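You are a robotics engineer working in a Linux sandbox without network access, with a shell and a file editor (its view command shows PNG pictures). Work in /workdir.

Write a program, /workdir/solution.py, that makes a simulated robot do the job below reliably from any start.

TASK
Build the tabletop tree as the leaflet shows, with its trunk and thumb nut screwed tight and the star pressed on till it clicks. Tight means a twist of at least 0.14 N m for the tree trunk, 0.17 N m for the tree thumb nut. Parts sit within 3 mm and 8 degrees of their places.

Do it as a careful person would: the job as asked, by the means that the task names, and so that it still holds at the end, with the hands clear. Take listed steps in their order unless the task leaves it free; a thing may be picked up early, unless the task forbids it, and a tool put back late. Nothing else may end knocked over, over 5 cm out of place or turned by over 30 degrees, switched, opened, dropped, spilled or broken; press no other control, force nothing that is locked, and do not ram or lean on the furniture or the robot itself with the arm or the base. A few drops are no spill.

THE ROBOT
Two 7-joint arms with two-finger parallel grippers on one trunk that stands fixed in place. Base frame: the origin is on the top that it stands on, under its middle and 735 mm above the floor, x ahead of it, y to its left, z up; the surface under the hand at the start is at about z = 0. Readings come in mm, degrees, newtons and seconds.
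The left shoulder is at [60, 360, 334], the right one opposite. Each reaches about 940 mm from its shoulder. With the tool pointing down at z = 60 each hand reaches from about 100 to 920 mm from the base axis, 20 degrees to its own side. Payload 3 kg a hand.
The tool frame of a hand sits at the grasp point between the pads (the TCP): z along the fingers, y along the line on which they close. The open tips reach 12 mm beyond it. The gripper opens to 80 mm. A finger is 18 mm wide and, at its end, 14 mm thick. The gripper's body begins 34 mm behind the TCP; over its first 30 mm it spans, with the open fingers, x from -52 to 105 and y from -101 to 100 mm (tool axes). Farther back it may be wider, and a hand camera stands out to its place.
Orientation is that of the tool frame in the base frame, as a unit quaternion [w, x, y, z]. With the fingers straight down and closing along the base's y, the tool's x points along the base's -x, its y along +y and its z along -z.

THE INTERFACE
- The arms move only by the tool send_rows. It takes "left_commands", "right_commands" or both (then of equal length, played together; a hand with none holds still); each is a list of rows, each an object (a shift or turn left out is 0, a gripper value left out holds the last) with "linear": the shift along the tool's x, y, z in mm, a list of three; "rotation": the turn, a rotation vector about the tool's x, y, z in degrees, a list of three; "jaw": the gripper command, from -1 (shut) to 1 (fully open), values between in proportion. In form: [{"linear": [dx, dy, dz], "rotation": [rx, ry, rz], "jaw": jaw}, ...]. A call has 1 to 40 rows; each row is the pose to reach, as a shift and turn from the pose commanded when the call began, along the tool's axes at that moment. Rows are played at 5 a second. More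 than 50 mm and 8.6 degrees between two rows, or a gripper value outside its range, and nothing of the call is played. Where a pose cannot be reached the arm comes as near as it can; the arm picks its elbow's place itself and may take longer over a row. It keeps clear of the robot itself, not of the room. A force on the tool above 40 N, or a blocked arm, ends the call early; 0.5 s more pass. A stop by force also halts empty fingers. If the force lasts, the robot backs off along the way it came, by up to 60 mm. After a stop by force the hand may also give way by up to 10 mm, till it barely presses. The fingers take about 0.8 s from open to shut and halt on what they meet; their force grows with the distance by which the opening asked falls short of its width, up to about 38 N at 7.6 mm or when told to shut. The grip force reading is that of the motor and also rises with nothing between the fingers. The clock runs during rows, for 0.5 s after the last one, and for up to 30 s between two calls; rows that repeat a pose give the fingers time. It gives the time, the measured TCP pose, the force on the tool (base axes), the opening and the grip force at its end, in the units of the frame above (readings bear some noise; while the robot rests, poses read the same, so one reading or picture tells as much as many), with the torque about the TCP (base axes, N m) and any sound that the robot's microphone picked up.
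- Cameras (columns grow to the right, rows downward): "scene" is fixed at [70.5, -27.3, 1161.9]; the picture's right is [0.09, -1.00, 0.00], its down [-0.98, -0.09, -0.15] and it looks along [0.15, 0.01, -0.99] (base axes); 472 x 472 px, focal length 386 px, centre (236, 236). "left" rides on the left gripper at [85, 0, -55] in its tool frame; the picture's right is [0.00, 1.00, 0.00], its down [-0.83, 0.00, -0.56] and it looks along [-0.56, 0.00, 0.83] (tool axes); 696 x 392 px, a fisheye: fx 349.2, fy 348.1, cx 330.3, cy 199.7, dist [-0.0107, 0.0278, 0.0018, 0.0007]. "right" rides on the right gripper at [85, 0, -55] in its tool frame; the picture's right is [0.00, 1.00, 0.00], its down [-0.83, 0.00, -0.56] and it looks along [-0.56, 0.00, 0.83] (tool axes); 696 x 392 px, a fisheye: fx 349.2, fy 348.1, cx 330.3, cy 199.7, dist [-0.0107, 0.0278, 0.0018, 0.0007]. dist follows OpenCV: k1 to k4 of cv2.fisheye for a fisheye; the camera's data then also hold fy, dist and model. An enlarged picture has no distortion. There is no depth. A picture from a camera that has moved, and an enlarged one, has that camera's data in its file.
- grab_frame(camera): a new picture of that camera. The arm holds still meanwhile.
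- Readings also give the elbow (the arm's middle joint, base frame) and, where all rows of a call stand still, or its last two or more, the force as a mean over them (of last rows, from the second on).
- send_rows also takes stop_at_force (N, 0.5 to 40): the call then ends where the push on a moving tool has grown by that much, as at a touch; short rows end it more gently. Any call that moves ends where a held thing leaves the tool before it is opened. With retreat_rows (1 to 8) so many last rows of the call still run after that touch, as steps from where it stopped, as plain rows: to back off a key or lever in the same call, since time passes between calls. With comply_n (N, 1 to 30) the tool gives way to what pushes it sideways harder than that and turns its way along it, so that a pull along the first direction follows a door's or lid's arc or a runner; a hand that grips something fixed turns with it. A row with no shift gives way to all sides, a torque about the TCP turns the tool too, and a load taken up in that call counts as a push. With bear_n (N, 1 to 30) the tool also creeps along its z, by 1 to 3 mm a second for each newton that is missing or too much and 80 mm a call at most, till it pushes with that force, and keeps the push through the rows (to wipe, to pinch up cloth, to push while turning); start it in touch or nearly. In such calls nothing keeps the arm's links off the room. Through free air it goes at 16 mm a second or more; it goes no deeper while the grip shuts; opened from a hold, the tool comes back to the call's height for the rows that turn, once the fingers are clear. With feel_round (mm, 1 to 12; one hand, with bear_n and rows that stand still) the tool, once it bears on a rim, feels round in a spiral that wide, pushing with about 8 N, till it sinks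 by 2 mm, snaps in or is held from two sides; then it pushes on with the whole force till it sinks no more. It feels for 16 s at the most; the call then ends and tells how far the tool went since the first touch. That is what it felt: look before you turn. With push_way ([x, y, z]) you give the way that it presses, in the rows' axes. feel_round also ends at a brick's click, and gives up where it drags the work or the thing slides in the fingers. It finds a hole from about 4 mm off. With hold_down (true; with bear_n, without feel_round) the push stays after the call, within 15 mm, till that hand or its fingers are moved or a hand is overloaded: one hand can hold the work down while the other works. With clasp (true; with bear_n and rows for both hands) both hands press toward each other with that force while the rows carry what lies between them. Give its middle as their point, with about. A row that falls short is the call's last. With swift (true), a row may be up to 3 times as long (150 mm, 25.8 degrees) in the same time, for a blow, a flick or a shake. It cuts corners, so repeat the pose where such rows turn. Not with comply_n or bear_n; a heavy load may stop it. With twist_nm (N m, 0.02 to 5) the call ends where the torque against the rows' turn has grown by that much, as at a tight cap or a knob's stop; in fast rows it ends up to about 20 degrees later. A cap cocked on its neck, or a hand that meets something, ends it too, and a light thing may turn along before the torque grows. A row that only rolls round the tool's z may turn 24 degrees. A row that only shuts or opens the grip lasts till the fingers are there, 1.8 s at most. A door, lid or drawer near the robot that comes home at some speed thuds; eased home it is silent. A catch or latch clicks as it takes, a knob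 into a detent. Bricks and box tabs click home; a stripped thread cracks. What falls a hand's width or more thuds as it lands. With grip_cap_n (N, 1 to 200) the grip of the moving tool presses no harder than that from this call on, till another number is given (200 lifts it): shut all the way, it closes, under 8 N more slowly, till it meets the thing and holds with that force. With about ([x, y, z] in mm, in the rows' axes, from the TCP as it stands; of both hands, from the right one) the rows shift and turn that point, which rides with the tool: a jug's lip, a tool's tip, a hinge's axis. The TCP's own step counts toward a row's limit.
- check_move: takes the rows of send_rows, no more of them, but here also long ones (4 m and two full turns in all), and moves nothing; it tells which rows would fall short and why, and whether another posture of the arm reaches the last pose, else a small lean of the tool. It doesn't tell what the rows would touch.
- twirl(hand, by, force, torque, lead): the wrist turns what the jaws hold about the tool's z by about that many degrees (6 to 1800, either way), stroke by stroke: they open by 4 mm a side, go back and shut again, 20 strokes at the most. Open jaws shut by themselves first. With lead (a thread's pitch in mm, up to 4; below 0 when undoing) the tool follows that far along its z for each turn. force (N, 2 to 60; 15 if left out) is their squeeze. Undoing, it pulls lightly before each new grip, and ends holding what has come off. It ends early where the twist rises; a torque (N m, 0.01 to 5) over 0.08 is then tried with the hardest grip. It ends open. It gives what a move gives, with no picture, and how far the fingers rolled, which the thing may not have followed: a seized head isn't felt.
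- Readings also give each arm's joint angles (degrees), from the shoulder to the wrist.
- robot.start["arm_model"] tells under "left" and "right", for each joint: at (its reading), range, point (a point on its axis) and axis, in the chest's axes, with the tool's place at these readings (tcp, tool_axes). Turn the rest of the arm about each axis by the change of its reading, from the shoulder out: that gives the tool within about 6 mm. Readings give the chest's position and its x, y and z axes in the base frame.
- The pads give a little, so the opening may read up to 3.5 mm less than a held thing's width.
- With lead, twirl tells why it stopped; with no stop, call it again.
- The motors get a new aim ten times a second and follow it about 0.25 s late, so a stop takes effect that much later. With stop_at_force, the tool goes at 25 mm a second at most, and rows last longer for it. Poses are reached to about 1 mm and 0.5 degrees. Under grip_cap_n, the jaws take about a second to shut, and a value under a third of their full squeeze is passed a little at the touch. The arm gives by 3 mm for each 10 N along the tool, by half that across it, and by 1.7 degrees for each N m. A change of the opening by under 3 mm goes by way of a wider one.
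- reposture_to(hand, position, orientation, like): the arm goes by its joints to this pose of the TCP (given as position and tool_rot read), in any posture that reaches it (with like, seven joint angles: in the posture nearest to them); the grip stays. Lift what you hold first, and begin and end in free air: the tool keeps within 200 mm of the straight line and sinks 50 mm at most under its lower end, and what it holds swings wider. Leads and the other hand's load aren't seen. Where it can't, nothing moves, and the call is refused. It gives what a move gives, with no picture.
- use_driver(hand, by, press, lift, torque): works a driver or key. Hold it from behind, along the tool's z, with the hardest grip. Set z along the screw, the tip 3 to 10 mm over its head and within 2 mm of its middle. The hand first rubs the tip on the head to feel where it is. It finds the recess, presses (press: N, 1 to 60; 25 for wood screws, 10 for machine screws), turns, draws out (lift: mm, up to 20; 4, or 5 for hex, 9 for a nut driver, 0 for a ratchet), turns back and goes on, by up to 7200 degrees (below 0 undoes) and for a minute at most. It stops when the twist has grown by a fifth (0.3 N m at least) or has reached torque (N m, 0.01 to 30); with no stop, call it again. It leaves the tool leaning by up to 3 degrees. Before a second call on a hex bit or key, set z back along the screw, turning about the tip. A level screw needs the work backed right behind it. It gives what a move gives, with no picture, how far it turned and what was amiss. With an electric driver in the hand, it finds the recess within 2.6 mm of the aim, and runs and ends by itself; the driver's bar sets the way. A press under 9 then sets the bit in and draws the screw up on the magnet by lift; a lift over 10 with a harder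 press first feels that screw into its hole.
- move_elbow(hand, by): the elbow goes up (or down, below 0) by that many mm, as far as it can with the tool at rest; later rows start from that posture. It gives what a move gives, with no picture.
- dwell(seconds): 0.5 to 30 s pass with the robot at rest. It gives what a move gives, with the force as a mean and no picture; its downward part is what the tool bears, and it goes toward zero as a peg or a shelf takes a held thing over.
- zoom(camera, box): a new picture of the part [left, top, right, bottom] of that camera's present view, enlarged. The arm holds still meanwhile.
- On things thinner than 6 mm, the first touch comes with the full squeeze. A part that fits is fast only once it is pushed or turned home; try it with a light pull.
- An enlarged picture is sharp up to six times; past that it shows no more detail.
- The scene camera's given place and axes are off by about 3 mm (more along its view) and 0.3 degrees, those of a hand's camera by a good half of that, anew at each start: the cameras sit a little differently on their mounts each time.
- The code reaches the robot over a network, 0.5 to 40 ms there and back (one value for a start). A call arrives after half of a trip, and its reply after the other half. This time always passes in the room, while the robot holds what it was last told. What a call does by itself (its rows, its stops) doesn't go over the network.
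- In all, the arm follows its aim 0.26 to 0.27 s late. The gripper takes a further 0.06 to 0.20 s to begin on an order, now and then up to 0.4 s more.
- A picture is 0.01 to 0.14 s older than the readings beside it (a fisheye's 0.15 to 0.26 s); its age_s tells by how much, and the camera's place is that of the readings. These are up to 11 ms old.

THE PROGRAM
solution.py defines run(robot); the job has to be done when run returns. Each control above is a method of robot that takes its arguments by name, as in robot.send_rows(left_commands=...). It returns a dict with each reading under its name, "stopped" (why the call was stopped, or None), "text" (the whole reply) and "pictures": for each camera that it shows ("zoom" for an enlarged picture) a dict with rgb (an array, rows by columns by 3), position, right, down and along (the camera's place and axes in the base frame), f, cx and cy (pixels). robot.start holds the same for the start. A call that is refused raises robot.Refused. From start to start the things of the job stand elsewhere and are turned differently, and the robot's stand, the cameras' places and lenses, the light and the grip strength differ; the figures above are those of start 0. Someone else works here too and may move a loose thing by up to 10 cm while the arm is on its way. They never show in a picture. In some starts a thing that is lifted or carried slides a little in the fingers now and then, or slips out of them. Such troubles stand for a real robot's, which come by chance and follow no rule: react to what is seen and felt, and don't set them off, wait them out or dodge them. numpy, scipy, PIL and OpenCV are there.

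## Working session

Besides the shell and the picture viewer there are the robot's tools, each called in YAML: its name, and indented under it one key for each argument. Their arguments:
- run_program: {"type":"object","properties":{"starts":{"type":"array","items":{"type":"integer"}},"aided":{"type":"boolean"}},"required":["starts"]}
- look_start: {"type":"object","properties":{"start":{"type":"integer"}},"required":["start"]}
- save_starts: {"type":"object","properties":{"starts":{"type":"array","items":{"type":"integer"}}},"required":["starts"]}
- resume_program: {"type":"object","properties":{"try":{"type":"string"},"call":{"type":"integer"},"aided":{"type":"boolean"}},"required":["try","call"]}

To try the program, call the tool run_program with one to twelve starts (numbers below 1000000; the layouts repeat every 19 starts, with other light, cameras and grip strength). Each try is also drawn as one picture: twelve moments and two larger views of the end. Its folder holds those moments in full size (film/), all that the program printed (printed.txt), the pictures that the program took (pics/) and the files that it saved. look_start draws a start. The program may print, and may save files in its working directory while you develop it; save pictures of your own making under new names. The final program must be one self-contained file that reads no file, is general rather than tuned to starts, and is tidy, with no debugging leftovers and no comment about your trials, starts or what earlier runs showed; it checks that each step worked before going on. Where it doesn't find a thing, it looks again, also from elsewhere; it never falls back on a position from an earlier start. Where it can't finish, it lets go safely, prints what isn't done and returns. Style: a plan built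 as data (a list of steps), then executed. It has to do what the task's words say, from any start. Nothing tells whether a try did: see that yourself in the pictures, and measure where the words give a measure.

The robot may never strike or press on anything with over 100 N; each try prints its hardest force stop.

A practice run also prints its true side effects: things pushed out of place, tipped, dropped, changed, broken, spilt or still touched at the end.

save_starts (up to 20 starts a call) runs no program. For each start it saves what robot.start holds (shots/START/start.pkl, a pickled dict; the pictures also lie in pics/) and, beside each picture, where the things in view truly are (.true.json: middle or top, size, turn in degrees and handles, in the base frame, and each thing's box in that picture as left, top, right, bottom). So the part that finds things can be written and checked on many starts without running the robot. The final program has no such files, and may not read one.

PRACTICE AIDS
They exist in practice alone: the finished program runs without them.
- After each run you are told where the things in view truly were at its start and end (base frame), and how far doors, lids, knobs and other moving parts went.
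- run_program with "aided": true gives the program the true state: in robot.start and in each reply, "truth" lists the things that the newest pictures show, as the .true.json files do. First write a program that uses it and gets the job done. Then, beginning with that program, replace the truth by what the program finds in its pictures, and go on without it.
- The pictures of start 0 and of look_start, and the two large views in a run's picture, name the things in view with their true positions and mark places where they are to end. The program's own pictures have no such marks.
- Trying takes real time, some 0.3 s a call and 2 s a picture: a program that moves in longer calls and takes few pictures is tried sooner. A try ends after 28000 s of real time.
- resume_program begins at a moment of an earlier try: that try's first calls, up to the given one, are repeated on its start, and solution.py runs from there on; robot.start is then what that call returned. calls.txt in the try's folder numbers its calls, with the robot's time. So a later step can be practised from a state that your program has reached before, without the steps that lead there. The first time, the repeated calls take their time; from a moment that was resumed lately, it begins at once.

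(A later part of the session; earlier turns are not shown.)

```bash
cd /workdir; cat src/a_*.py src/b_*.py src/c_*.py
```

```text
"""Builds the tabletop tree with two arms, from the pictures of the hand cameras.

Lengths are in mm, angles in degrees, poses are 4 x 4 matrices in the base frame.
"""
import collections
import contextlib
import functools
from dataclasses import dataclass, field

import cv2
import numpy as np
from scipy.spatial import ConvexHull
from scipy.spatial.transform import Rotation

# ---------------------------------------------------------------- poses


def make_pose(axes, place):
    pose = np.eye(4)
    pose[:3, :3], pose[:3, 3] = axes, place
    return pose


def shift(x=0.0, y=0.0, z=0.0):
    return make_pose(np.eye(3), (x, y, z))


def twist(step):
    """The pose of a shift and a rotation vector, given as six numbers."""
    return make_pose(cv2.Rodrigues(np.radians(np.array(step[3:], float)))[0], step[:3])


def untwist(pose):
    return np.r_[pose[:3, 3], Rotation.from_matrix(pose[:3, :3]).as_rotvec(degrees=True)]


def turn(x=0.0, y=0.0, z=0.0):
    return twist([0, 0, 0, x, y, z])


def inv(pose):
    return make_pose(pose[:3, :3].T, -pose[:3, :3].T @ pose[:3, 3])


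def apply(pose, points):
    return np.asarray(points, float) @ pose[:3, :3].T + pose[:3, 3]


def origin(pose):
    return pose[:3, 3].copy()


def heading(pose):
    return np.degrees(np.arctan2(pose[1, 0], pose[0, 0]))


def lean(pose):
    return np.degrees(np.arccos(np.clip(pose[2, 2], -1, 1)))


def wrap(angle, period=360):
    return (angle + period / 2) % period - period / 2


def norm(vectors):
    return np.sqrt(np.einsum("...i,...i", vectors, vectors))


def unit(vectors):
    return vectors / (norm(vectors)[..., None] + 1e-12)


def pointing(yaw, pitch):
    """Fingers down, the camera behind them as seen along yaw. Pitch raises the camera."""
    return turn(z=yaw) @ turn(y=180 + pitch)


# ---------------------------------------------------------------- shapes


def line(start, end, spacing):
    """Samples of a straight edge, each a point and a direction."""
    start, end = np.array(start, float), np.array(end, float)
    count = max(1, round(norm(end - start) / spacing))
    points = start + np.outer((np.arange(count) + 0.5) / count, end - start)
    return np.stack([points, np.tile(unit(end - start), (count, 1))], 1)


def ring(radius, z, count=48):
    """Samples of a round edge about the z axis."""
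    angle = np.arange(count) * 2 * np.pi / count
    cos, sin = np.cos(angle), np.sin(angle)
    return np.stack([np.c_[radius * cos, radius * sin, 0 * cos + z], np.c_[-sin, cos, 0 * cos]], 1)


def drum(radius, low, high):
    return np.vstack([ring(radius, z, 16)[:, 0] for z in (low, high)])


def box(xs, ys, zs):
    return np.stack(np.meshgrid(xs, ys, zs), -1).reshape(-1, 3).astype(float)


def slab(profile, half):
    """The corners of a profile in x and z that is drawn out along y."""
    return np.array([(x, y, z) for x, z in profile for y in (-half, half)], float)


def slab_edges(profile, half, spacing):
    edges = []
    for (x0, z0), (x1, z1) in zip(profile, profile[1:] + profile[:1]):
        edges += [line((x0, y, z0), (x1, y, z1), spacing) for y in (-half, half)]
        edges.append(line((x0, -half, z0), (x0, half, z0), spacing))
    return edges


def surface(corners, spacing):
    """Points spread over a convex solid."""
    points = []
    for a, b, c in corners[ConvexHull(corners).simplices]:
        count = int(max(norm(b - a), norm(c - a), norm(c - b)) / spacing * 2) + 1
        u, v = np.array(np.triu_indices(count + 1)) / count
        points.append(a + np.outer(u, b - a) + np.outer(1 - v, c - a))
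    points = np.vstack([corners, *points])
    return points[np.unique(np.round(points / spacing), axis=0, return_index=True)[1]]


class Shape:
    """Convex solids, the edges that show in a picture, and barrels whose sides show too.

    A dark shape is known to be darker than what lies around it.
    """

    def __init__(self, solids, edges=(), barrels=(), dark=False, spacing=4.0):
        self.planes = [np.unique(ConvexHull(s).equations.round(5), axis=0) for s in solids]
        self.edges = np.vstack([np.zeros((0, 2, 3)), *edges])
        points = np.vstack([*solids, self.edges[:, 0]])
        self.corners = points[ConvexHull(points).vertices]
        self.skin = np.vstack([surface(s, spacing) for s in solids])
        self.middle = (self.corners.min(0) + self.corners.max(0)) / 2
        self.radius = norm(self.corners - self.middle).max()
        self.barrels, self.dark = barrels, dark

    def outline(self, eye):
        """The edge samples that are seen from eye."""
        edges = [self.edges]
        for ends, count in self.barrels:
            if norm(eye[:2]) > 2 * ends[0][0]:
                for side in (-1, 1):
                    angle = np.arctan2(eye[1], eye[0]) + side * np.arccos(ends[0][0] / norm(eye[:2]))
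                    start, end = [(r * np.cos(angle), r * np.sin(angle), z) for r, z in ends[::side]]
                    edges.append(line(start, end, (ends[1][1] - ends[0][1]) / count))
        edges = np.vstack(edges)
        return edges[~self.hides(edges[:, 0], eye, -0.3)]

    def distance(self, points):
        """A lower bound of the distance from the shape to the nearest of some points, 30 mm at most."""
        points = points[((points > self.corners.min(0) - 30) & (points < self.corners.max(0) + 30)).all(1)]
        return min((planes[:, :3] @ points.T + planes[:, 3:]).max(0).min(initial=30) for planes in self.planes)

    def hides(self, points, eye, margin):
        """Which points lie behind the shape, grown by margin, as seen from eye."""
        hidden = np.zeros(len(points), bool)
        if (norm(np.cross(unit(points - eye), self.middle - eye)) > self.radius + 5).all():
            return hidden
        for planes in self.planes:
            near = points @ planes[:, :3].T + planes[:, 3] - margin
            far = planes[:, :3] @ eye + planes[:, 3] - margin
            share = near / (near - far + 1e-12)
            enter = np.where(near > 0, np.where(far > 0, 2, share), 0).max(1)
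            leave = np.where((near <= 0) & (far > 0), share, 1).min(1)
            hidden |= enter < leave
        return hidden


def turned_shape(low, high, *rings):
    """A round part whose side runs from low to high, with further rings; each is a radius and a height."""
    edges = [ring(radius, z) for radius, z in (low, high, *rings)]
    return Shape([np.vstack([ring(*end, 16)[:, 0] for end in (low, high)])], edges, [((low, high), 8)])


def bough_shape(length, notch_up):
    slope = [(length / 2, 0), (length / 2, 3.2), (length / 2 - 26, 26)]
    if notch_up:
        half, web = slope + [(9.4, 26), (7.4, 24), (7.4, 13)], (0, 13)
    else:
        half, web = [(7.4, 13), (7.4, 2), (9.4, 0)] + slope, (13, 26)
    profile = half + [(-x, z) for x, z in reversed(half)]
    wings = [slab([(side * x, z) for x, z in half + [(7.4, 2 * web[0])]], 7) for side in (-1, 1)]
    edges = slab_edges(profile, 7, 3) + [ring(3.5, z, 24) for z in web]
    return Shape(wings + [box((-12, 12), (-7, 7), web)], edges)


def star_shape():
    angles, radii = np.radians(np.arange(10) * 36), np.tile([29.6, 13.3], 5)
    profile = list(zip(radii * np.sin(angles), 26 + radii * np.cos(angles)))
    rays = [slab([(0, 26), profile[i - 1], profile[i], profile[i + 1]], 5.9) for i in range(0, 10, 2)]
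    return Shape(rays + [drum(5.5, 0, 16)], slab_edges(profile, 5.9, 2) + [ring(5.5, 0, 16)])


def rod_shape(low, top, count, *solids):
    """A 6 mm rod with a chamfered tip."""
    edges = [ring(1.9, top, 24), ring(2.9, top - 1.5, 32)]
    return [drum(2.9, low, top - 1.5), *solids], edges, [(((2.9, low), (2.9, top - 1.5)), count)]


def trunk_shape():
    solids, edges, barrels = rod_shape(FOOT_TOP, TRUNK_TOP, 70, drum(13.9, 0, FOOT_TOP))
    edges += [ring(13.9, 0), ring(13.9, FOOT_TOP)]
    return Shape(solids, edges, barrels + [(((13.9, 0), (13.9, FOOT_TOP)), 12)], spacing=3)


BASE_TOP, STUD_TOP, FOOT_TOP, TRUNK_TOP = 26, 10, 26, 197
BASE = Shape([drum(75, 0, BASE_TOP)], [ring(75, BASE_TOP, 120), ring(75, 0, 120)], dark=True, spacing=6)
STUD = Shape(*rod_shape(0, STUD_TOP, 16))
ROD_TIP = Shape(*rod_shape(TRUNK_TOP - 50, TRUNK_TOP, 40))
TRUNK, STAR = trunk_shape(), star_shape()
COLLAR = turned_shape((27, 0), (25, 20), (15.2, 0), (15.2, 20))
BEAD = turned_shape((12, 0.8), (12, 13.2), (4.3, 0), (4.3, 14), (3.5, 0.8), (3.5, 13.2))
NUT = turned_shape((12.2, 0.6), (12.2, 9.4), (11.85, 0), (11.85, 10), (4.05, 0), (4.05, 10))
LEAFLET = Shape([slab([(0, 0), (193, 265), (205, 0)], 210)],
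                [line((0, -210, 0), (0, 210, 0), 5)] + [line((0, y, 0), (193, y, 265), 5) for y in (-210, 210)],
                spacing=10)

PAD_EDGES = np.array([
    [(8.9, 1.5, 8.8), (8.9, 8.5, 8.85)], [(8.9, 9.25, 8), (8.9, 9.35, -5.4)],
    [(-8.6, 1, -6.1), (-8.6, 7, -6.25)], [(8.9, 14.05, 7.6), (8.9, 14.1, -2.9)],
    [(8.15, 8.2, -6.2), (-7.85, 8.2, -6.2)], [(-8.6, 8.25, -7.7), (-8.6, 12.05, -15.2)]])
PAD = 2.5  # the middle of a pad along the tool's z
HAND = Shape([
    np.vstack([box((-19, 19), (-102, 102), [-34]), box((-32, 32), (-102, 102), [-100])]),
    box((-52.5, -20), (-17, 17), (-44.5, -90)),
    slab([(25, -89), (68, -72), (68, -92), (25, -110)], 10),
    slab([(68, -72), (78, -59), (88, -52.5), (97, -49), (104.5, -60), (95, -92), (68, -92)], 16),
    drum(46, -100, -160), box((-22, 22), (-100, 100), (-125, -160))], spacing=6)
FINGER_SOLIDS = [box((-9, 9), (0, 14.5), (-7, 12)),
                 np.vstack([box((-9, 9), (7.5, 16), [-7]), box((-10.5, 10.5), (14, 27), (-24, -36))])]
FINGER = Shape(FINGER_SOLIDS, spacing=3)
COLUMN = Shape([drum(95, 0, 410)], spacing=8)


def both_fingers(items, gap):
    return [(item + (0, gap / 2, 0)) * (1, side, 1) for item in items for side in (-1, 1)]


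@functools.lru_cache(None)
def fingers(gap):
    return Shape(both_fingers(FINGER_SOLIDS, gap), spacing=30)


OPEN_PADS = Shape([drum(1, 0, 1)], [line(*edge, 0.5) for edge in both_fingers(PAD_EDGES, 80)])


# ---------------------------------------------------------------- pictures

# Brightness counts for less than colour, as shadows have edges too.
CHANNELS = np.array([[0.33, 0.33, 0.33], [1.6, -1.6, 0], [0.6, 0.6, -1.2]], np.float32).T

# Colours by how much redder and bluer they are than the board, and whether they glare.
COLOURS = {
    "dark": lambda r, b, glare: (r + b < -0.33) & (b - r > 0.25),
    "pale": lambda r, b, glare: (r + b < -0.33) & (b - r <= 0.25) & (r < -0.2),
    "gold": lambda r, b, glare: (b < -0.3) & (r > -0.18) | glare,
    "red": lambda r, b, glare: (r > 0.25) & (b > -0.05),
    "wood": lambda r, b, glare: (abs(r - 0.05) < 0.17) & (b > -0.3) & (b - r < 0.16),
    "board": lambda r, b, glare: np.hypot(r, b) < 0.09,
    "paper": lambda r, b, glare: np.hypot(r + 0.11, b - 0.16) < 0.08,
    "mat": lambda r, b, glare: np.hypot(r + 0.28, b - 0.11) < 0.11,
}


def tint(rgb):
    red, green, blue = cv2.split(cv2.log(rgb + 5))
    return red - green, blue - green


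def camera_pose(picture):
    axes = np.column_stack([picture["right"], picture["down"], picture["along"]])
    return make_pose(Rotation.from_matrix(axes).as_matrix(), picture["position"])


class Camera:
    """A hand camera: its lens, its place on the tool with a correction, and how it sees the board's wood."""

    def __init__(self, picture, tool):
        self.lens = picture
        self.size = np.array(picture["rgb"].shape[1::-1])
        self.mount = inv(tool) @ camera_pose(picture)
        self.fix = np.eye(4)
        self.wood = np.zeros(2)

    def pixels(self, local):
        """Where points in the camera's frame fall in its whole picture."""
        angle = np.arctan2(norm(local[..., :2]), local[..., 2])[..., None]
        bent = angle * np.polyval([*self.lens["dist"][::-1], 1], angle * angle)
        return unit(local[..., :2]) * bent * (self.lens["f"], self.lens["fy"]) + (self.lens["cx"], self.lens["cy"])


class Eye:
    """A hand camera at a pose of its tool, with the things that may hide others from it."""

    def __init__(self, camera, tool, screens):
        self.camera, self.tool, self.screens = camera, tool, list(screens)

    @property
    def pose(self):
        return self.tool @ self.camera.mount @ self.camera.fix

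    def shows(self, local):
        pixels = self.camera.pixels(local)
        return ((pixels > 0) & (pixels < self.camera.size)).all(-1)

    def outline(self, shape, pose, screens=()):
        """The edge samples of a shape at a pose that show from here."""
        eye = origin(self.pose)
        edges = shape.outline(apply(inv(pose), eye))
        edges = edges[self.shows(apply(inv(self.pose) @ pose, edges[:, 0]))]
        for other in [*self.screens, *screens]:
            edges = edges[~other.hides(apply(pose, edges[:, 0]), eye, 0.7)]
        return edges

    def share(self, shape, pose, screens=()):
        """How much of a shape's outline is neither hidden nor out of the picture."""
        return len(self.outline(shape, pose, screens)) / (len(shape.outline(apply(inv(pose), origin(self.pose)))) + 1)


class View(Eye):
    """An enlarged picture."""

    def __init__(self, picture, camera):
        super().__init__(camera, camera_pose(picture) @ inv(camera.mount), ())
        self.rgb = picture["rgb"].astype(np.float32)
        self.f, self.centre = picture["f"], np.array([picture["cx"], picture["cy"]])
        self.blurs, self.grains, self.masks = {}, {}, {}

    def project(self, local):
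        return self.f * local[..., :2] / np.maximum(local[..., 2:], 1) + self.centre

    def shows(self, local):
        pixels = self.project(local)
        return ((pixels > 3) & (pixels < np.array(self.rgb.shape[1::-1]) - 4)).all(-1) & super().shows(local)

    def scale(self, point):
        """Pixels to the mm at a point."""
        return self.f / max(30, apply(inv(self.pose), point)[2])

    def blurred(self, width):
        level = max(0, round(2 * np.log2(width / 0.8)))
        if level not in self.blurs:
            self.blurs[level] = cv2.GaussianBlur(self.rgb, (0, 0), 0.8 * 2 ** (level / 2))
        return self.blurs[level]

    def grain(self, scale):
        """How much the picture is shrunk to 1.5 pixels a mm, and its edges' doubled directions there."""
        shrink = 1.5 ** -max(0, round(np.log(scale / 1.5) / np.log(1.5)))
        if shrink not in self.grains:
            small = cv2.resize(self.rgb, None, fx=shrink, fy=shrink, interpolation=cv2.INTER_AREA)
            small = cv2.GaussianBlur(small, (0, 0), 0.9)
            level = small.mean(-1, keepdims=True) + 20
            dy, dx = (d @ CHANNELS / level for d in np.gradient(small, axis=(0, 1)))
            xx, yy, xy = (dx * dx).sum(-1), (dy * dy).sum(-1), (dx * dy).sum(-1)
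            grain = np.dstack([xx - yy, 2 * xy]) / (xx + yy + 0.03 ** 2)[..., None]
            self.grains[shrink] = cv2.GaussianBlur(grain, (0, 0), 0.8)
        return shrink, self.grains[shrink]

    def mask(self, colour):
        """Where the picture has a colour."""
        if colour not in self.masks:
            rgb = self.blurred(1.1)
            red, blue = tint(rgb)
            glare = cv2.inRange(rgb, (235,) * 3, (256,) * 3) > 0
            self.masks[colour] = COLOURS[colour](red - self.camera.wood[0], blue - self.camera.wood[1], glare)
        return self.masks[colour]

    def matches(self, colour, points):
        """Which points of the room show in this view with a colour."""
        local = apply(inv(self.pose), points)
        x, y = np.moveaxis(self.project(local).round().astype(int), -1, 0)
        match = self.mask(colour)[y.clip(0, self.rgb.shape[0] - 1), x.clip(0, self.rgb.shape[1] - 1)]
        match[match] = self.shows(local[match])
        return match

    def trace(self, edges, local):
        """The pixels of edge samples, and the directions across the edges there."""
        pixels = self.project(apply(local, edges[:, 0]))
        along = unit(self.project(apply(local, edges[:, 0] + 0.1 * edges[:, 1])) - pixels)
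        return pixels, along[:, ::-1] * (-1, 1)


def nearest_edges(view, pixels, across, reach, dark):
    """For each sample the offset in pixels to the likeliest edge within reach, and its strength."""
    blur = max(0.8, reach / 6)
    steps = np.linspace(-1.25, 1.25, 21) * reach
    along = across[:, ::-1] * (1, -1)
    colours = 0
    for aside in (-2 * blur, 0, 2 * blur):
        spots = (pixels + aside * along)[:, None] + steps[:, None] * across[:, None]
        colours = colours + cv2.remap(view.blurred(blur), spots.astype(np.float32), None, cv2.INTER_CUBIC,
                                      borderMode=cv2.BORDER_REPLICATE) / 3
    pace = steps[1] - steps[0]
    rise = (colours[:, 2:] - colours[:, :-2]) @ CHANNELS / (2 * pace)
    slope = np.maximum(rise[..., 0], 0) if dark else norm(rise)
    before, here, after = slope[:, :-2], slope[:, 1:-1], slope[:, 2:]
    offset = steps[2:-2] + pace * np.clip(0.5 * (before - after) / (before - 2 * here + after - 1e-9), -0.5, 0.5)
    contrast = here * 2.5 * np.hypot(blur, 1) / (colours[:, 2:-2].mean(-1) + 20)
    strength = contrast ** 2 / (contrast ** 2 + 0.12 ** 2) * ((here >= before) & (here >= after))
    best = np.argmax(strength * np.sqrt(contrast) * np.exp(-1.5 * (offset / reach) ** 2), 1)
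    rows = np.arange(len(pixels))
    return offset[rows, best], strength[rows, best]


def adjust(shape, views, locate, spread, reaches, screens=()):
    """Fits the numbers x so that the shape at locate(x, view) lies on the edges in the views.

    spread is how far each number may be from zero, reaches how far edges are sought in each round.
    """
    spread = np.array(spread, float)
    x = np.zeros(len(spread))
    for reach in reaches:
        slopes, misses, weights, widths = [], [], [], []
        for view in views:
            pose, back = locate(x, view), inv(view.pose)
            edges = view.outline(shape, pose, screens)
            if len(edges) < 5:
                continue
            pixels, across = view.trace(edges, back @ pose)
            span = max(3.0, reach * view.scale(apply(pose, edges[:, 0].mean(0))))
            miss, strength = nearest_edges(view, pixels, across, span, shape.dark)
            moved = [view.project(apply(back @ locate(x + 0.01 * step, view), edges[:, 0])) for step in np.eye(len(x))]
            slopes.append(((np.array(moved) - pixels) * across).sum(-1).T / 0.01)
            misses.append(miss)
            weights.append(strength)
            widths.append(np.full(len(miss), span))
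        if not slopes:
            break
        slopes, misses, weights, widths = (np.concatenate(v) for v in (slopes, misses, weights, widths))
        change = np.zeros(len(x))
        for tolerance in (0.8, 0.5, 0.3, 0.2, 0.2):
            trust = weights / (1 + ((misses - slopes @ change) / (tolerance * widths)) ** 2) ** 2 / (0.5 * widths) ** 2
            normal = (slopes.T * trust) @ slopes + np.diag(spread ** -2)
            change = np.linalg.solve(normal, slopes.T @ (trust * misses) - x / spread ** 2)
        x = x + change
    return x


def agreement(shape, pose, views, screens=()):
    """The share of a shape's visible outline that lies on edges in the views."""
    hits = []
    for view in views:
        edges = view.outline(shape, pose, screens)
        if len(edges):
            slack = max(1.3, 0.5 * view.scale(apply(pose, edges[:, 0].mean(0))))
            miss, strength = nearest_edges(view, *view.trace(edges, inv(view.pose) @ pose), 2.5 * slack, shape.dark)
            hits.extend(strength * np.exp(-0.5 * (miss / slack) ** 2))
    return np.sum(hits) / (len(hits) + 5)


def fit(shape, pose, views, spread, reach=2.5, screens=(), frame=None):
    """The pose near the given one that suits the views best. spread is along and about the frame's axes."""
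    frame = shift(*apply(pose, shape.middle)) if frame is None else frame
    rest = inv(frame) @ pose

    def locate(x, view=None):
        return frame @ twist(x) @ rest

    return locate(adjust(shape, views, locate, spread, np.geomspace(reach, 0.9, 5), screens))


def grid(*reaches, step=1.5):
    """Shifts along x, y and z, each up to its reach."""
    return box(*(np.arange(-(reach // step), reach // step + 1) * step for reach in reaches))


def sweep(shape, pose, view, shifts, screens=()):
    """A quick measure of agreement for each of many shifts of a pose."""
    edges = view.outline(shape, pose, screens)
    if len(edges) < 12:
        return np.zeros(len(shifts))
    edges = edges[np.linspace(0, len(edges) - 1, min(len(edges), 70)).astype(int)]
    back = inv(view.pose)
    across = view.trace(edges, back @ pose)[1]
    doubled = np.c_[across[:, 0] ** 2 - across[:, 1] ** 2, 2 * across.prod(1)].astype(np.float32)
    shrink, grain = view.grain(view.scale(apply(pose, edges[:, 0].mean(0))))
    x, y, z = (np.add.outer(a, b) for a, b in zip((back[:3, :3] @ shifts.T).astype(np.float32),
                                                  apply(back @ pose, edges[:, 0]).T.astype(np.float32)))
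    zoom, centre = np.float32(view.f * shrink) / z, ((view.centre + 0.5) * shrink - 0.5).astype(np.float32)
    seen = cv2.remap(grain, x * zoom + centre[0], y * zoom + centre[1], cv2.INTER_NEAREST)
    return seen.reshape(len(shifts), -1) @ doubled.ravel() / (len(edges) + 5)


def search(shape, poses, views, shifts, screens=()):
    """The best shift of each pose, as (score, pose), the best first."""
    found = []
    for pose in poses:
        scores = sum(sweep(shape, pose, view, shifts, screens) for view in views) / len(views)
        found.append((scores.max(), shift(*shifts[scores.argmax()]) @ pose))
    return sorted(found, key=lambda item: -item[0])
```

```bash
cd /workdir; cat src/d_*.py src/e_*.py
```

```text
# ---------------------------------------------------------------- the table and what is on it

BOARD_TOP, CLUTTER_TOP = 9, 80
FOUND = 0.5  # the agreement from which a thing counts as seen


@dataclass(eq=False)
class Thing:
    """rests are the ways it can lie on a floor at z = 0, the usual one first."""
    shape: Shape
    pose: np.ndarray = None
    name: str = ""
    colour: str = "wood"
    rests: list = field(default_factory=list)

    @property
    def middle(self):
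        return apply(self.pose, self.shape.middle)

    def hides(self, points, eye, margin):
        back = inv(self.pose)
        return self.shape.hides(apply(back, points), apply(back, eye), margin)

    def overlaps(self, others, depth):
        """Whether the thing and one of the others reach into each other by more than depth."""
        for other in others:
            apart = norm(self.middle - other.middle)
            if apart < 13:
                return True
            if apart < self.shape.radius + other.shape.radius:
                for a, b in ((self, other), (other, self)):
                    points = apply(inv(a.pose), apply(b.pose, b.shape.skin))
                    if any(((points @ p[:, :3].T + p[:, 3]).max(1) < -depth).any() for p in a.shape.planes):
                        return True
        return False


def resting(shape, *turns):
    """Poses that set a shape, turned in these ways, on z = 0 with its middle over the origin."""
    poses = [way @ shift(*-shape.middle) for way in turns]
    return [shift(z=-apply(pose, shape.corners)[:, 2].min()) @ pose for pose in poses]


class Floor:
    """The height of the table cell by cell: the mat, the board on it, and unknown things."""
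    STEP, CORNER, CELLS = 4, np.array([-40, -800]), (220, 400)

    def __init__(self, views):
        seen = {colour: self.map(views, colour, z) for colour, z in (("board", BOARD_TOP), ("mat", 0))}
        self.board = self.largest(seen["board"] & ~seen["mat"], 3)
        rim = cv2.convexHull(cv2.findNonZero(self.board.astype(np.uint8)))
        self.board = cv2.fillConvexPoly(np.zeros(self.CELLS, np.uint8), rim, 1) > 0
        table = self.opened(seen["mat"], 7) | self.board
        clutter = self.opened(~table, 15)
        self.heights = np.where(clutter, CLUTTER_TOP, self.board * BOARD_TOP)
        self.low, self.high = (pick(self.points(0)[table], 0)[:2] for pick in (np.min, np.max))

    def points(self, z):
        cells = np.moveaxis(np.indices(self.CELLS), 0, -1) * self.STEP + self.CORNER
        return np.dstack([cells, np.zeros(self.CELLS) + z])

    def map(self, views, colour, z):
        return np.any([view.matches(colour, self.points(z)) for view in views], 0)

    @staticmethod
    def opened(mask, size):
        disc = cv2.getStructuringElement(cv2.MORPH_ELLIPSE, (size, size))
        return cv2.morphologyEx(mask.astype(np.uint8), cv2.MORPH_OPEN, disc) > 0

    def largest(self, mask, size):
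        _, labels, stats, _ = cv2.connectedComponentsWithStats(self.opened(mask, size).astype(np.uint8))
        return labels == 1 + np.argmax(np.r_[stats[1:, cv2.CC_STAT_AREA], 0])

    def at(self, points):
        cells = np.round((np.asarray(points)[..., :2] - self.CORNER) / self.STEP).astype(int)
        return self.heights[tuple(np.moveaxis(np.clip(cells, 0, np.array(self.CELLS) - 1), -1, 0))]


def patches(view, colour, floor, known):
    """The patches of a colour that no known thing explains, as points a little above the table."""
    mask = Floor.opened(view.mask(colour)[::2, ::2], 3)
    eye = origin(view.pose)
    rays = np.c_[(2 * np.c_[columns, rows] - view.centre) / view.f, np.ones(len(rows))] @ view.pose[:3, :3].T
    points = eye + rays * (BOARD_TOP + 14 - eye[2]) / np.minimum(rays[:, 2:], -0.1)
    keep = view.shows(apply(inv(view.pose), points))
    for thing in [*known, *view.screens]:
        keep[keep] = ~thing.hides(points[keep], eye, 4)
    mask[rows, columns] = keep
    labels = cv2.connectedComponents(cv2.dilate(mask.astype(np.uint8), np.ones((7, 7))))[1][rows, columns] * keep
    found = [points[labels == label] for label in np.unique(labels[keep])]
    return [patch for patch in found
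            if 4 * len(patch) > 150 * view.scale(patch[0]) ** 2 and floor.at(patch.mean(0)) < CLUTTER_TOP]


def strip(patch):
    """The middle, heading and length of the fullest straight strip in a patch."""
    yaws = np.radians(np.arange(0, 180, 4))
    across = (patch[:, :2] - patch[:, :2].mean(0)) @ [-np.sin(yaws), np.cos(yaws)]
    offsets = np.arange(-60, 61, 6)
    counts = (abs(across[::len(patch) // 300 + 1, :, None] - offsets) < 9).sum(0)
    way, offset = np.unravel_index(counts.argmax(), counts.shape)
    inside = abs(across[:, way] - offsets[offset]) < 22
    middle, size, yaw = cv2.minAreaRect(patch[inside, :2].astype(np.float32))
    return np.array(middle), yaw + 90 * (size[1] > size[0]), max(size)


def guesses(thing, rest, views, floor, marks):
    """Rough poses for a thing in one of its rests, as (score, pose, view). marks are its colour's patches."""
    def standing(place, yaws):
        return [shift(*place[:2], floor.at(place) % CLUTTER_TOP) @ turn(z=yaw) @ rest for yaw in yaws]

    yaws = range(0, 360, 12) if 1 < lean(rest) < 179 or thing.shape is STAR else [0]
    if thing.colour == "wood":
        for place in grid(450, 720, 0, step=90) + (400, 0, 20):
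            near = [view for view in views if view.shows(apply(inv(view.pose), place))]
            for view in sorted(near, key=lambda v: norm(origin(v.pose) - place))[:2]:
                yield from ((*peak, view) for peak in peaks(thing.shape, standing(place, yaws), view, floor))
    for view, patch in marks:
        place = patch.mean(0)
        if thing.colour in ("dark", "pale"):
            place, yaw, length = strip(patch)
            if abs(length - np.ptp(thing.shape.corners[:, 0])) > 25:
                continue
            yaws = [yaw + side + off for side in (0, 180)[:1 + (abs(rest[2, 1]) > 0.5)] for off in (-4, -2, 0, 2, 4)]
        reach = 24 if thing.shape is STAR else 14
        yield *search(thing.shape, standing(place, yaws), [view], grid(reach, reach, 0))[0], view


def peaks(shape, poses, view, floor):
    """The good places for a shape within a tile of the table."""
    shifts = grid(48, 48, 0, step=1.6)
    free = floor.at(origin(poses[0]) + shifts) < CLUTTER_TOP
    if not free.any():
        return
    scores = np.array([sweep(shape, pose, view, shifts) for pose in poses]) * free
    for _ in range(3):
        way, spot = np.unravel_index(scores.argmax(), scores.shape)
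        yield scores[way, spot], shift(*shifts[spot]) @ poses[way]
        scores[:, norm(shifts - shifts[spot]) < 18] = 0


def colour_share(thing, pose, view, screens):
    """How much of what shows of a thing at a pose has its colour."""
    eye = origin(view.pose)
    points = apply(pose, thing.shape.skin[::len(thing.shape.skin) // 150 + 1])
    points = points[Thing(thing.shape, pose).hides(points, eye, -1.5) & view.shows(apply(inv(view.pose), points))]
    for other in [*view.screens, *screens]:
        points = points[~other.hides(points, eye, 1)]
    return view.matches(thing.colour, points).sum() / (len(points) + 1)


def likeness(thing, pose, views, screens):
    """How well a thing at a pose explains the worst of the views, by its edges and its colour."""
    return min(agreement(thing.shape, pose, [view], screens) * min(1, colour_share(thing, pose, view, screens) / 0.55)
               for view in views)


def levelled(thing, pose, eye, floor):
    """The nearest pose in which a thing rests level on the table, as seen along the same line of sight."""
    rest = max(thing.rests, key=lambda rest: rest[2, :3] @ pose[2, :3])
    ray = apply(pose, thing.shape.middle) - eye
    height = floor.at(eye + ray) % CLUTTER_TOP
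    place = eye + ray * (height + apply(rest, thing.shape.middle)[2] - eye[2]) / ray[2]
    return shift(*place[:2], height) @ turn(z=heading(pose @ inv(rest))) @ rest


def settle(thing, pose, views, floor, screens):
    """Fits a thing on the table, level unless a slant suits the views clearly better. Gives a score too."""
    level = levelled(thing, pose, origin(views[0].pose), floor)
    level = fit(thing.shape, level, views, (4, 4, 0.3, 0.05, 0.05, 3), 3, screens)
    options = [(likeness(thing, level, views, screens), level)]
    if len(thing.rests) > 1 and (options[0][0] < 0.85 or len(views) > 1):
        for start in (level, pose):
            slanted = fit(thing.shape, start, views, (4, 4, 4, 6, 6, 3), 4, screens)
            options.append((likeness(thing, slanted, views, screens) - 0.05, slanted))
    return max(options, key=lambda option: option[0])


def find(things, views, floor, known, usual=True):
    """Gives a pose to those things that the views show, in their usual rests or in the others."""
    marks = {colour: [(view, patch) for view in views if colour != "wood" for patch in patches(view, colour, floor, known)]
             for colour in {thing.colour for thing in things}}
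    finds = []
    for thing in {thing.shape: thing for thing in things}.values():
        for rest in thing.rests[:1] if usual else thing.rests[1:]:
            rough = sorted(guesses(thing, rest, views, floor, marks[thing.colour]), key=lambda guess: -guess[0])
            tried = []
            for score, pose, view in rough:
                found = Thing(thing.shape, pose)
                if score < max(0.2, 0.6 * rough[0][0]) or len(tried) > 3 + 2 * sum(t.shape is thing.shape for t in things):
                    break
                if sum(norm(found.middle - place) < 15 for place in tried) < 2 and not found.overlaps(known, 6):
                    tried.append(found.middle)
                    score, found.pose = settle(thing, pose, [view], floor, known)
                    finds.append((score * min(1, view.share(thing.shape, found.pose, known) / 0.8), found))
    taken = list(known)
    for score, found in sorted(finds, key=lambda item: -item[0]):
        wanted = [thing for thing in things if thing.shape is found.shape and thing.pose is None]
        if wanted and score > FOUND and not found.overlaps(taken, 3):
            wanted[0].pose = found.pose
            taken.append(wanted[0])


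def find_leaflet(views, floor):
    """The leaflet's pose, from its lower edge: the near side of the largest patch of paper."""
    paper = floor.largest(floor.map(views, "paper", BOARD_TOP) & floor.board, 3)
    points = floor.points(BOARD_TOP)[paper]
    if len(points) < 500:
        return None
    edge = points[points[:, 0] < points[:, 0].min() + 30]
    start = shift(edge[:, 0].min(), (edge[:, 1].min() + edge[:, 1].max()) / 2, BOARD_TOP)
    return search(LEAFLET, [start @ turn(z=yaw) for yaw in range(-12, 13, 2)], views, grid(16, 24, 0, step=2))[0][1]


def wood_tint(views):
    """The tint of the board, which is the commonest warm one."""
    tints = np.vstack([np.dstack(tint(view.blurred(1.1)[::8, ::8])).reshape(-1, 2) for view in views])
    warm = tints[(tints[:, 0] > 0.03) & (tints[:, 0] - tints[:, 1] > 0.22)]
    middle = np.median(warm, 0)
    for reach in (0.12, 0.08, 0.05, 0.05):
        middle = warm[norm(warm - middle) < reach].mean(0)
    return middle


# ---------------------------------------------------------------- the parts and how they can be held

UPRIGHT, ON_SIDE, UPSIDE_DOWN = np.eye(4), turn(x=90), turn(x=180)
HALF_TURNS, ALL_TURNS = [UPRIGHT, turn(z=180)], [turn(z=yaw) for yaw in range(0, 360, 15)]


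@dataclass(eq=False)
class Hold:
    """The tool's pose in a part's frame, the width between the pads, and how much it is disliked."""
    tool: np.ndarray
    width: float
    cost: float = 0.0

    @property
    def opening(self):
        return min(80, self.width + 14)


@dataclass(eq=False)
class Part(Thing):
    twins: list = None  # the turns that leave it looking the same
    holds: list = None
    seat: np.ndarray = None  # its pose on the finished tree
    mouth: float = 0.0  # the height in it at which its hole begins
    fall: float = 0.0  # how far it may be left to slide down the rod
    screwed: bool = False
    placed: bool = False

    def __post_init__(self):
        self.holds = [hold for hold in self.holds if HAND.distance(apply(inv(hold.tool), self.shape.skin)) > 3]


def holds(pinches, pitches, liked=0, roll=0):
    """Holds with the pads' middle at (x, y, z, width, cost), closing along y or along y rolled about x."""
    return [Hold(shift(x, y, z) @ turn(x=roll) @ pointing(0, pitch) @ shift(z=-PAD), width,
                 cost + abs(wrap(pitch - liked)) / 25)
            for x, y, z, width, cost in pinches for pitch in pitches]


def round_part(name, colour, shape, level, fall=0):
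    """A ring that goes on the rod. If it has far to go, the hand leans to let the rod pass."""
    width, _, height = np.ptp(shape.corners, axis=0)
    liked, grips = 36 if fall else 0, []
    for pitch in (0, 12, 24, 36, -15, -30):
        lowest = 1.6 + (12 - PAD) * np.cos(np.radians(pitch)) + 9 * abs(np.sin(np.radians(pitch)))
        grips += holds([(max(0, pitch) / 15, 0, max(lowest, 0.6 * height), width, 0)], [pitch], liked)
    grips += holds([(-4, 0, 0.6 * height, width, 0), (0, 0, height / 2, width, 1)], (-50, -60, -90), liked)
    ways = [UPRIGHT, shift(z=height) @ UPSIDE_DOWN]
    rests = resting(shape, UPRIGHT, ON_SIDE)
    if shape is COLLAR:
        grips += holds([(0, 0, 6, width, 3)], (150, 180, 210), 180)
        ways, rests = [UPRIGHT], rests + resting(shape, UPSIDE_DOWN)
    return Part(shape, None, name, colour, rests, [way @ spin for way in ways for spin in ALL_TURNS], grips,
                shift(z=level), fall=fall, screwed=not fall)


def bough(size, colour, length, level):
    shape = bough_shape(length, colour == "dark")
    offsets = [x for x in (21, 27, 33, 39, 45, 52, 59) if x <= length / 2 - 15]
    grips = holds([(-x, 0, 14.5, 14, x / 30) for x in offsets], (0, -10, -20, -30), -10)
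    grips += holds([(side * x, 0, 14.5, 14, 1 + x / 30) for x in offsets[:4] for side in (-1, 1)], (15, 30), 15)
    grips += holds([(x, 0, 11.5, 14, 4) for x in (-26, 26)], (150, 180, 210), 180)
    ends = [side * x for side in (-1, 1) for x in {13, min(40, length / 2 - 29.5)}]
    for roll in (90, -90):
        grips += holds([(x, 4.5 * np.sign(-roll), 13, 26, 4) for x in ends], (-20, 0, 15, 30), 0, roll)
    return Part(shape, None, f"{size} {colour} bough", colour, resting(shape, UPRIGHT, ON_SIDE, UPSIDE_DOWN), HALF_TURNS,
                grips, shift(z=level) @ turn(z=90 * (colour == "dark")), mouth=13 * (colour == "pale"))


def trunk():
    grips = holds([(0, 0, TRUNK_TOP - 16.5, 6, 0)], [0]) + holds([(0, 0, TRUNK_TOP - 30, 6, 2)], (-60, -75))
    return Part(TRUNK, None, "trunk", "wood", resting(TRUNK, UPRIGHT, turn(x=-93.5)), ALL_TURNS, grips,
                shift(z=BASE_TOP), screwed=True)


def star():
    grips = holds([(0, 0, 31, 12, 0)], (0, 15, 30, -15, -30)) + holds([(0, 0, 31, 12, 2)], (60, -60))
    across = holds([(x, 0, 35, 57, 4) for x in (-6, 6)], (-60, -90, -120, 60, 90, 120))
    grips += [Hold(turn(z=90) @ hold.tool, hold.width, hold.cost) for hold in across]
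    return Part(STAR, None, "star", "gold", [shift(z=8)] + resting(STAR, ON_SIDE), HALF_TURNS, grips,
                shift(z=BASE_TOP + TRUNK_TOP - 12) @ turn(z=90))


# ---------------------------------------------------------------- reach and clearance

ROW_SHIFT, ROW_TURN = 45, 8


class Reach:
    """Where an arm's elbow and wrist go, with the elbow up, and how near its joints come to their stops."""

    def __init__(self, model, chest):
        points, tcp = np.array(model["point"]), np.array(model["tcp"])
        self.shoulder = points[1] + chest
        self.upper, self.fore = norm(points[3] - points[1]), norm(points[4] - points[3])
        self.back = (tcp - points[5]) @ model["tool_axes"][2]
        self.aside = norm(np.cross(tcp - points[5], model["tool_axes"][2]))
        self.kink = np.arccos(abs(unit(points[4] - points[3]) @ model["axis"][4]))
        self.side = np.sign(self.shoulder[1])
        self.rolls = np.sort(np.array(model["range"][6]) * self.side)

    def solve(self, poses):
        """For many poses: the strain (inf out of reach), the wrist's roll, and points along the arm."""
        ahead = poses[:, :3, 2]
        wrist = flange = poses[:, :3, 3] - self.back * ahead
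        for _ in range(8):
            span, way = norm(wrist - self.shoulder), unit(wrist - self.shoulder)
            hinge = unit(np.cross((0, 0, 1), way))
            bend = np.arccos(np.clip((span ** 2 + self.fore ** 2 - self.upper ** 2) / (2 * span * self.fore), -1, 1))
            link, fore = (way * np.cos(a)[:, None] + np.cross(hinge, way) * np.sin(a)[:, None]
                          for a in (bend, bend + self.kink))
            out = unit(np.cross(ahead, np.cross(fore, ahead) + 0.5 * hinge))
            wrist = flange - self.aside * out
        axis = np.cross(out, ahead)
        flex = np.degrees(np.arctan2((fore * out).sum(1), (fore * ahead).sum(1)))
        roll = np.degrees(np.arctan2(-(poses[:, :3, 1] * out).sum(1), -(poses[:, :3, 0] * out).sum(1)))
        roll = self.rolls.mean() + wrap(roll - self.rolls.mean())
        room = np.array([(span - 240) / 55, (self.upper + self.fore - 12 - span) / 50, (flex + 20) / 25, (165 - flex) / 20,
                         (axis * hinge).sum(1) / 0.5, (roll - self.rolls[0] - 14) / 20, (self.rolls[1] - 14 - roll) / 20])
        sound = (room > 0).all(0)
        elbow = wrist - self.fore * link
        balls = [flange + 30 * ahead, flange - 30 * ahead, wrist + 30 * axis, wrist - 30 * axis]
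        balls += [wrist + (elbow - wrist) * share for share in np.linspace(0, 1, 6)]
        return np.where(sound, (2 * (1 - room).clip(0) ** 2).sum(0), np.inf), roll, np.stack(balls, 1)

    def polar(self, pose, roll):
        """A pose as its bearing and distance from the shoulder, its height, its roll (near the given one) and swing."""
        x, y, _ = origin(pose) - self.shoulder
        bearing, tipped = np.degrees(np.arctan2(y, x)), pose @ inv(pointing(0, 0))
        yaw = 2 * np.degrees(np.arctan2(*Rotation.from_matrix(tipped[:3, :3]).as_quat()[2:]))
        return np.r_[bearing, np.hypot(x, y), pose[2, 3], roll + wrap(yaw - bearing - roll),
                     untwist(turn(z=-yaw) @ tipped)[3:5]]

    def route(self, start, roll, goal):
        """Poses a row apart that lead round the shoulder to the goal, within the wrist's range."""
        def poses(count):
            return np.array([shift(*self.shoulder[:2], z) @ turn(z=bearing) @ shift(distance) @ turn(z=spin) @ turn(*swing)
                             @ pointing(0, 0) for bearing, distance, z, spin, *swing in np.linspace(*ends, count + 1)])

        ends = self.polar(start, roll), self.polar(goal, self.solve(goal[None])[1][0])
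        rough = poses(20)
        return poses(int(20 * max(rows_between(a, b) for a, b in zip(rough, rough[1:]))) + 1)


def rows_between(start, goal, step=ROW_SHIFT):
    change = untwist(inv(start) @ goal)
    return max(norm(change[:3]) / step, norm(change[3:]) / ROW_TURN)


class Space:
    """What an arm that comes from above has to keep clear of, as maps of heights for several berths."""
    BERTHS, COSTS, ARM = (3, 6, 11, 18), (2.5, 1.2, 0.5), 60

    def __init__(self, things, floor):
        beyond = (floor.points(0)[..., :2] > floor.high + (60, 0)).any(-1)
        ground, tops = (np.kron(heights, np.ones((2, 2))).astype(np.float32) for heights in (
            floor.heights, np.select([beyond, floor.heights == CLUTTER_TOP], [2000, CLUTTER_TOP], -99)))
        for thing in things:
            points = apply(thing.pose, np.vstack([thing.shape.skin, thing.shape.edges[:, 0]]))
            np.maximum.at(tops.reshape(-1), self.cells(*points.T[:2]), points[:, 2])
        tops = cv2.morphologyEx(tops, cv2.MORPH_CLOSE, np.ones((5, 5)))

        def roof(berth, least):
            size = 2 * round(berth / 2) + 1
            grown = cv2.dilate(tops, cv2.getStructuringElement(cv2.MORPH_ELLIPSE, (size, size)))
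            return np.maximum(grown + 0.7 * berth, ground + least)

        self.hand = [roof(berth, 4) for berth in self.BERTHS]
        self.tips = [roof(berth - 1.4, 1) for berth in self.BERTHS]
        self.arm = [roof(self.ARM, self.ARM)]
        self.air = [np.maximum(self.hand[-1] + 10, CLUTTER_TOP)]

    @staticmethod
    def cells(x, y):
        rows, columns = 2 * np.array(Floor.CELLS)
        x, y = (((v - corner) / 2 + 1).astype(np.int32) for v, corner in zip((x, y), Floor.CORNER.tolist()))
        return x.clip(0, rows - 1) * columns + y.clip(0, columns - 1)

    def under(self, roofs, x, y, z):
        """For each roof, how far each row of points has to be raised to clear it."""
        cells = self.cells(x, y)
        return np.array([(roof.take(cells) - z).max(-1) for roof in roofs])

    def lifts(self, roofs, poses, shape):
        poses = poses.astype(np.float32)
        return self.under(roofs, *(poses[:, :3, :3] @ shape.skin.T.astype(np.float32) + poses[:, :3, 3:]).swapaxes(0, 1))

    def hand_lifts(self, tools, openings):
        apart = np.tile(np.eye(4), (len(tools), 1, 1))
        apart[:, 1, 3] = np.asarray(openings) / 2
        return np.max([self.lifts(self.hand, tools, HAND)] +
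                      [self.lifts(self.tips, tools @ side @ apart, FINGER) for side in HALF_TURNS], 0)

    def headroom(self, arm, tools):
        """How far each tool pose has to be raised for the arm to move sideways freely."""
        riders = [(HAND, UPRIGHT), *((FINGER, side @ shift(y=y)) for side in HALF_TURNS for y in (5, 20, 40))]
        riders += [(thing.shape, thing.pose) for thing in arm.riders(UPRIGHT)[1:]]
        lifts = [self.lifts(self.air, tools @ pose, shape) for shape, pose in riders]
        return np.max(lifts + [self.under(self.arm, *arm.reach.solve(tools)[2].transpose(2, 0, 1))], 0)[0].clip(0)

    def rate(self, reach, tools, openings, slack=0.0, rises=(0, 80, 200)):
        """The cost of coming down to each tool pose, and how far above it, up to slack, the hand has to stop."""
        costs, shorts = np.where(tools[:, 2, 2] < -0.45, 0.0, np.inf), np.zeros(len(tools))
        solved = [reach.solve(shift(z=rise) @ tools) for rise in rises]
        costs += np.max([strain for strain, _, _ in solved], 0)
        fine = np.isfinite(costs)
        lifts = self.hand_lifts(tools[fine], np.broadcast_to(openings, len(tools))[fine])
        short = np.maximum(lifts[0], self.under(self.arm, *solved[0][2][fine].transpose(2, 0, 1))[0]).clip(0)
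        costs[fine] += np.where(short > slack, np.inf, np.minimum(short, 2) + short / 25 + self.COSTS @ (lifts[1:] > short))
        shorts[fine] = short
        return costs, shorts


@dataclass
class Way:
    """An arm and its hold on a part, the part's pose among its twins, and how far above that the hand stops."""
    cost: float
    arm: object
    hold: Hold
    pose: np.ndarray = None
    short: float = 0.0
    before: object = None

    @property
    def tool(self):
        return shift(z=self.short) @ self.pose @ self.hold.tool


def ways(before, space, pose, twins, slack=2.5):
    """Goes on from earlier ways, each with its arm and hold, to a pose of the part. The cheapest comes first."""
    poses, found = pose @ np.array(twins), []
    for arm in dict.fromkeys(way.arm for way in before):
        own = [way for way in before if way.arm is arm]
        tools = (poses @ np.array([way.hold.tool for way in own])[:, None]).reshape(-1, 4, 4)
        openings = np.repeat([way.hold.opening for way in own], len(poses))
        costs, shorts = (v.reshape(len(own), -1) for v in space.rate(arm.reach, tools, openings, slack))
        found += [Way(way.cost + costs[i, best], arm, way.hold, poses[best], shorts[i, best], way)
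                  for i, (way, best) in enumerate(zip(own, costs.argmin(1)))]
    return sorted((way for way in found if np.isfinite(way.cost)), key=lambda way: way.cost)


def least(found):
    return found[0].cost if found else np.inf
```

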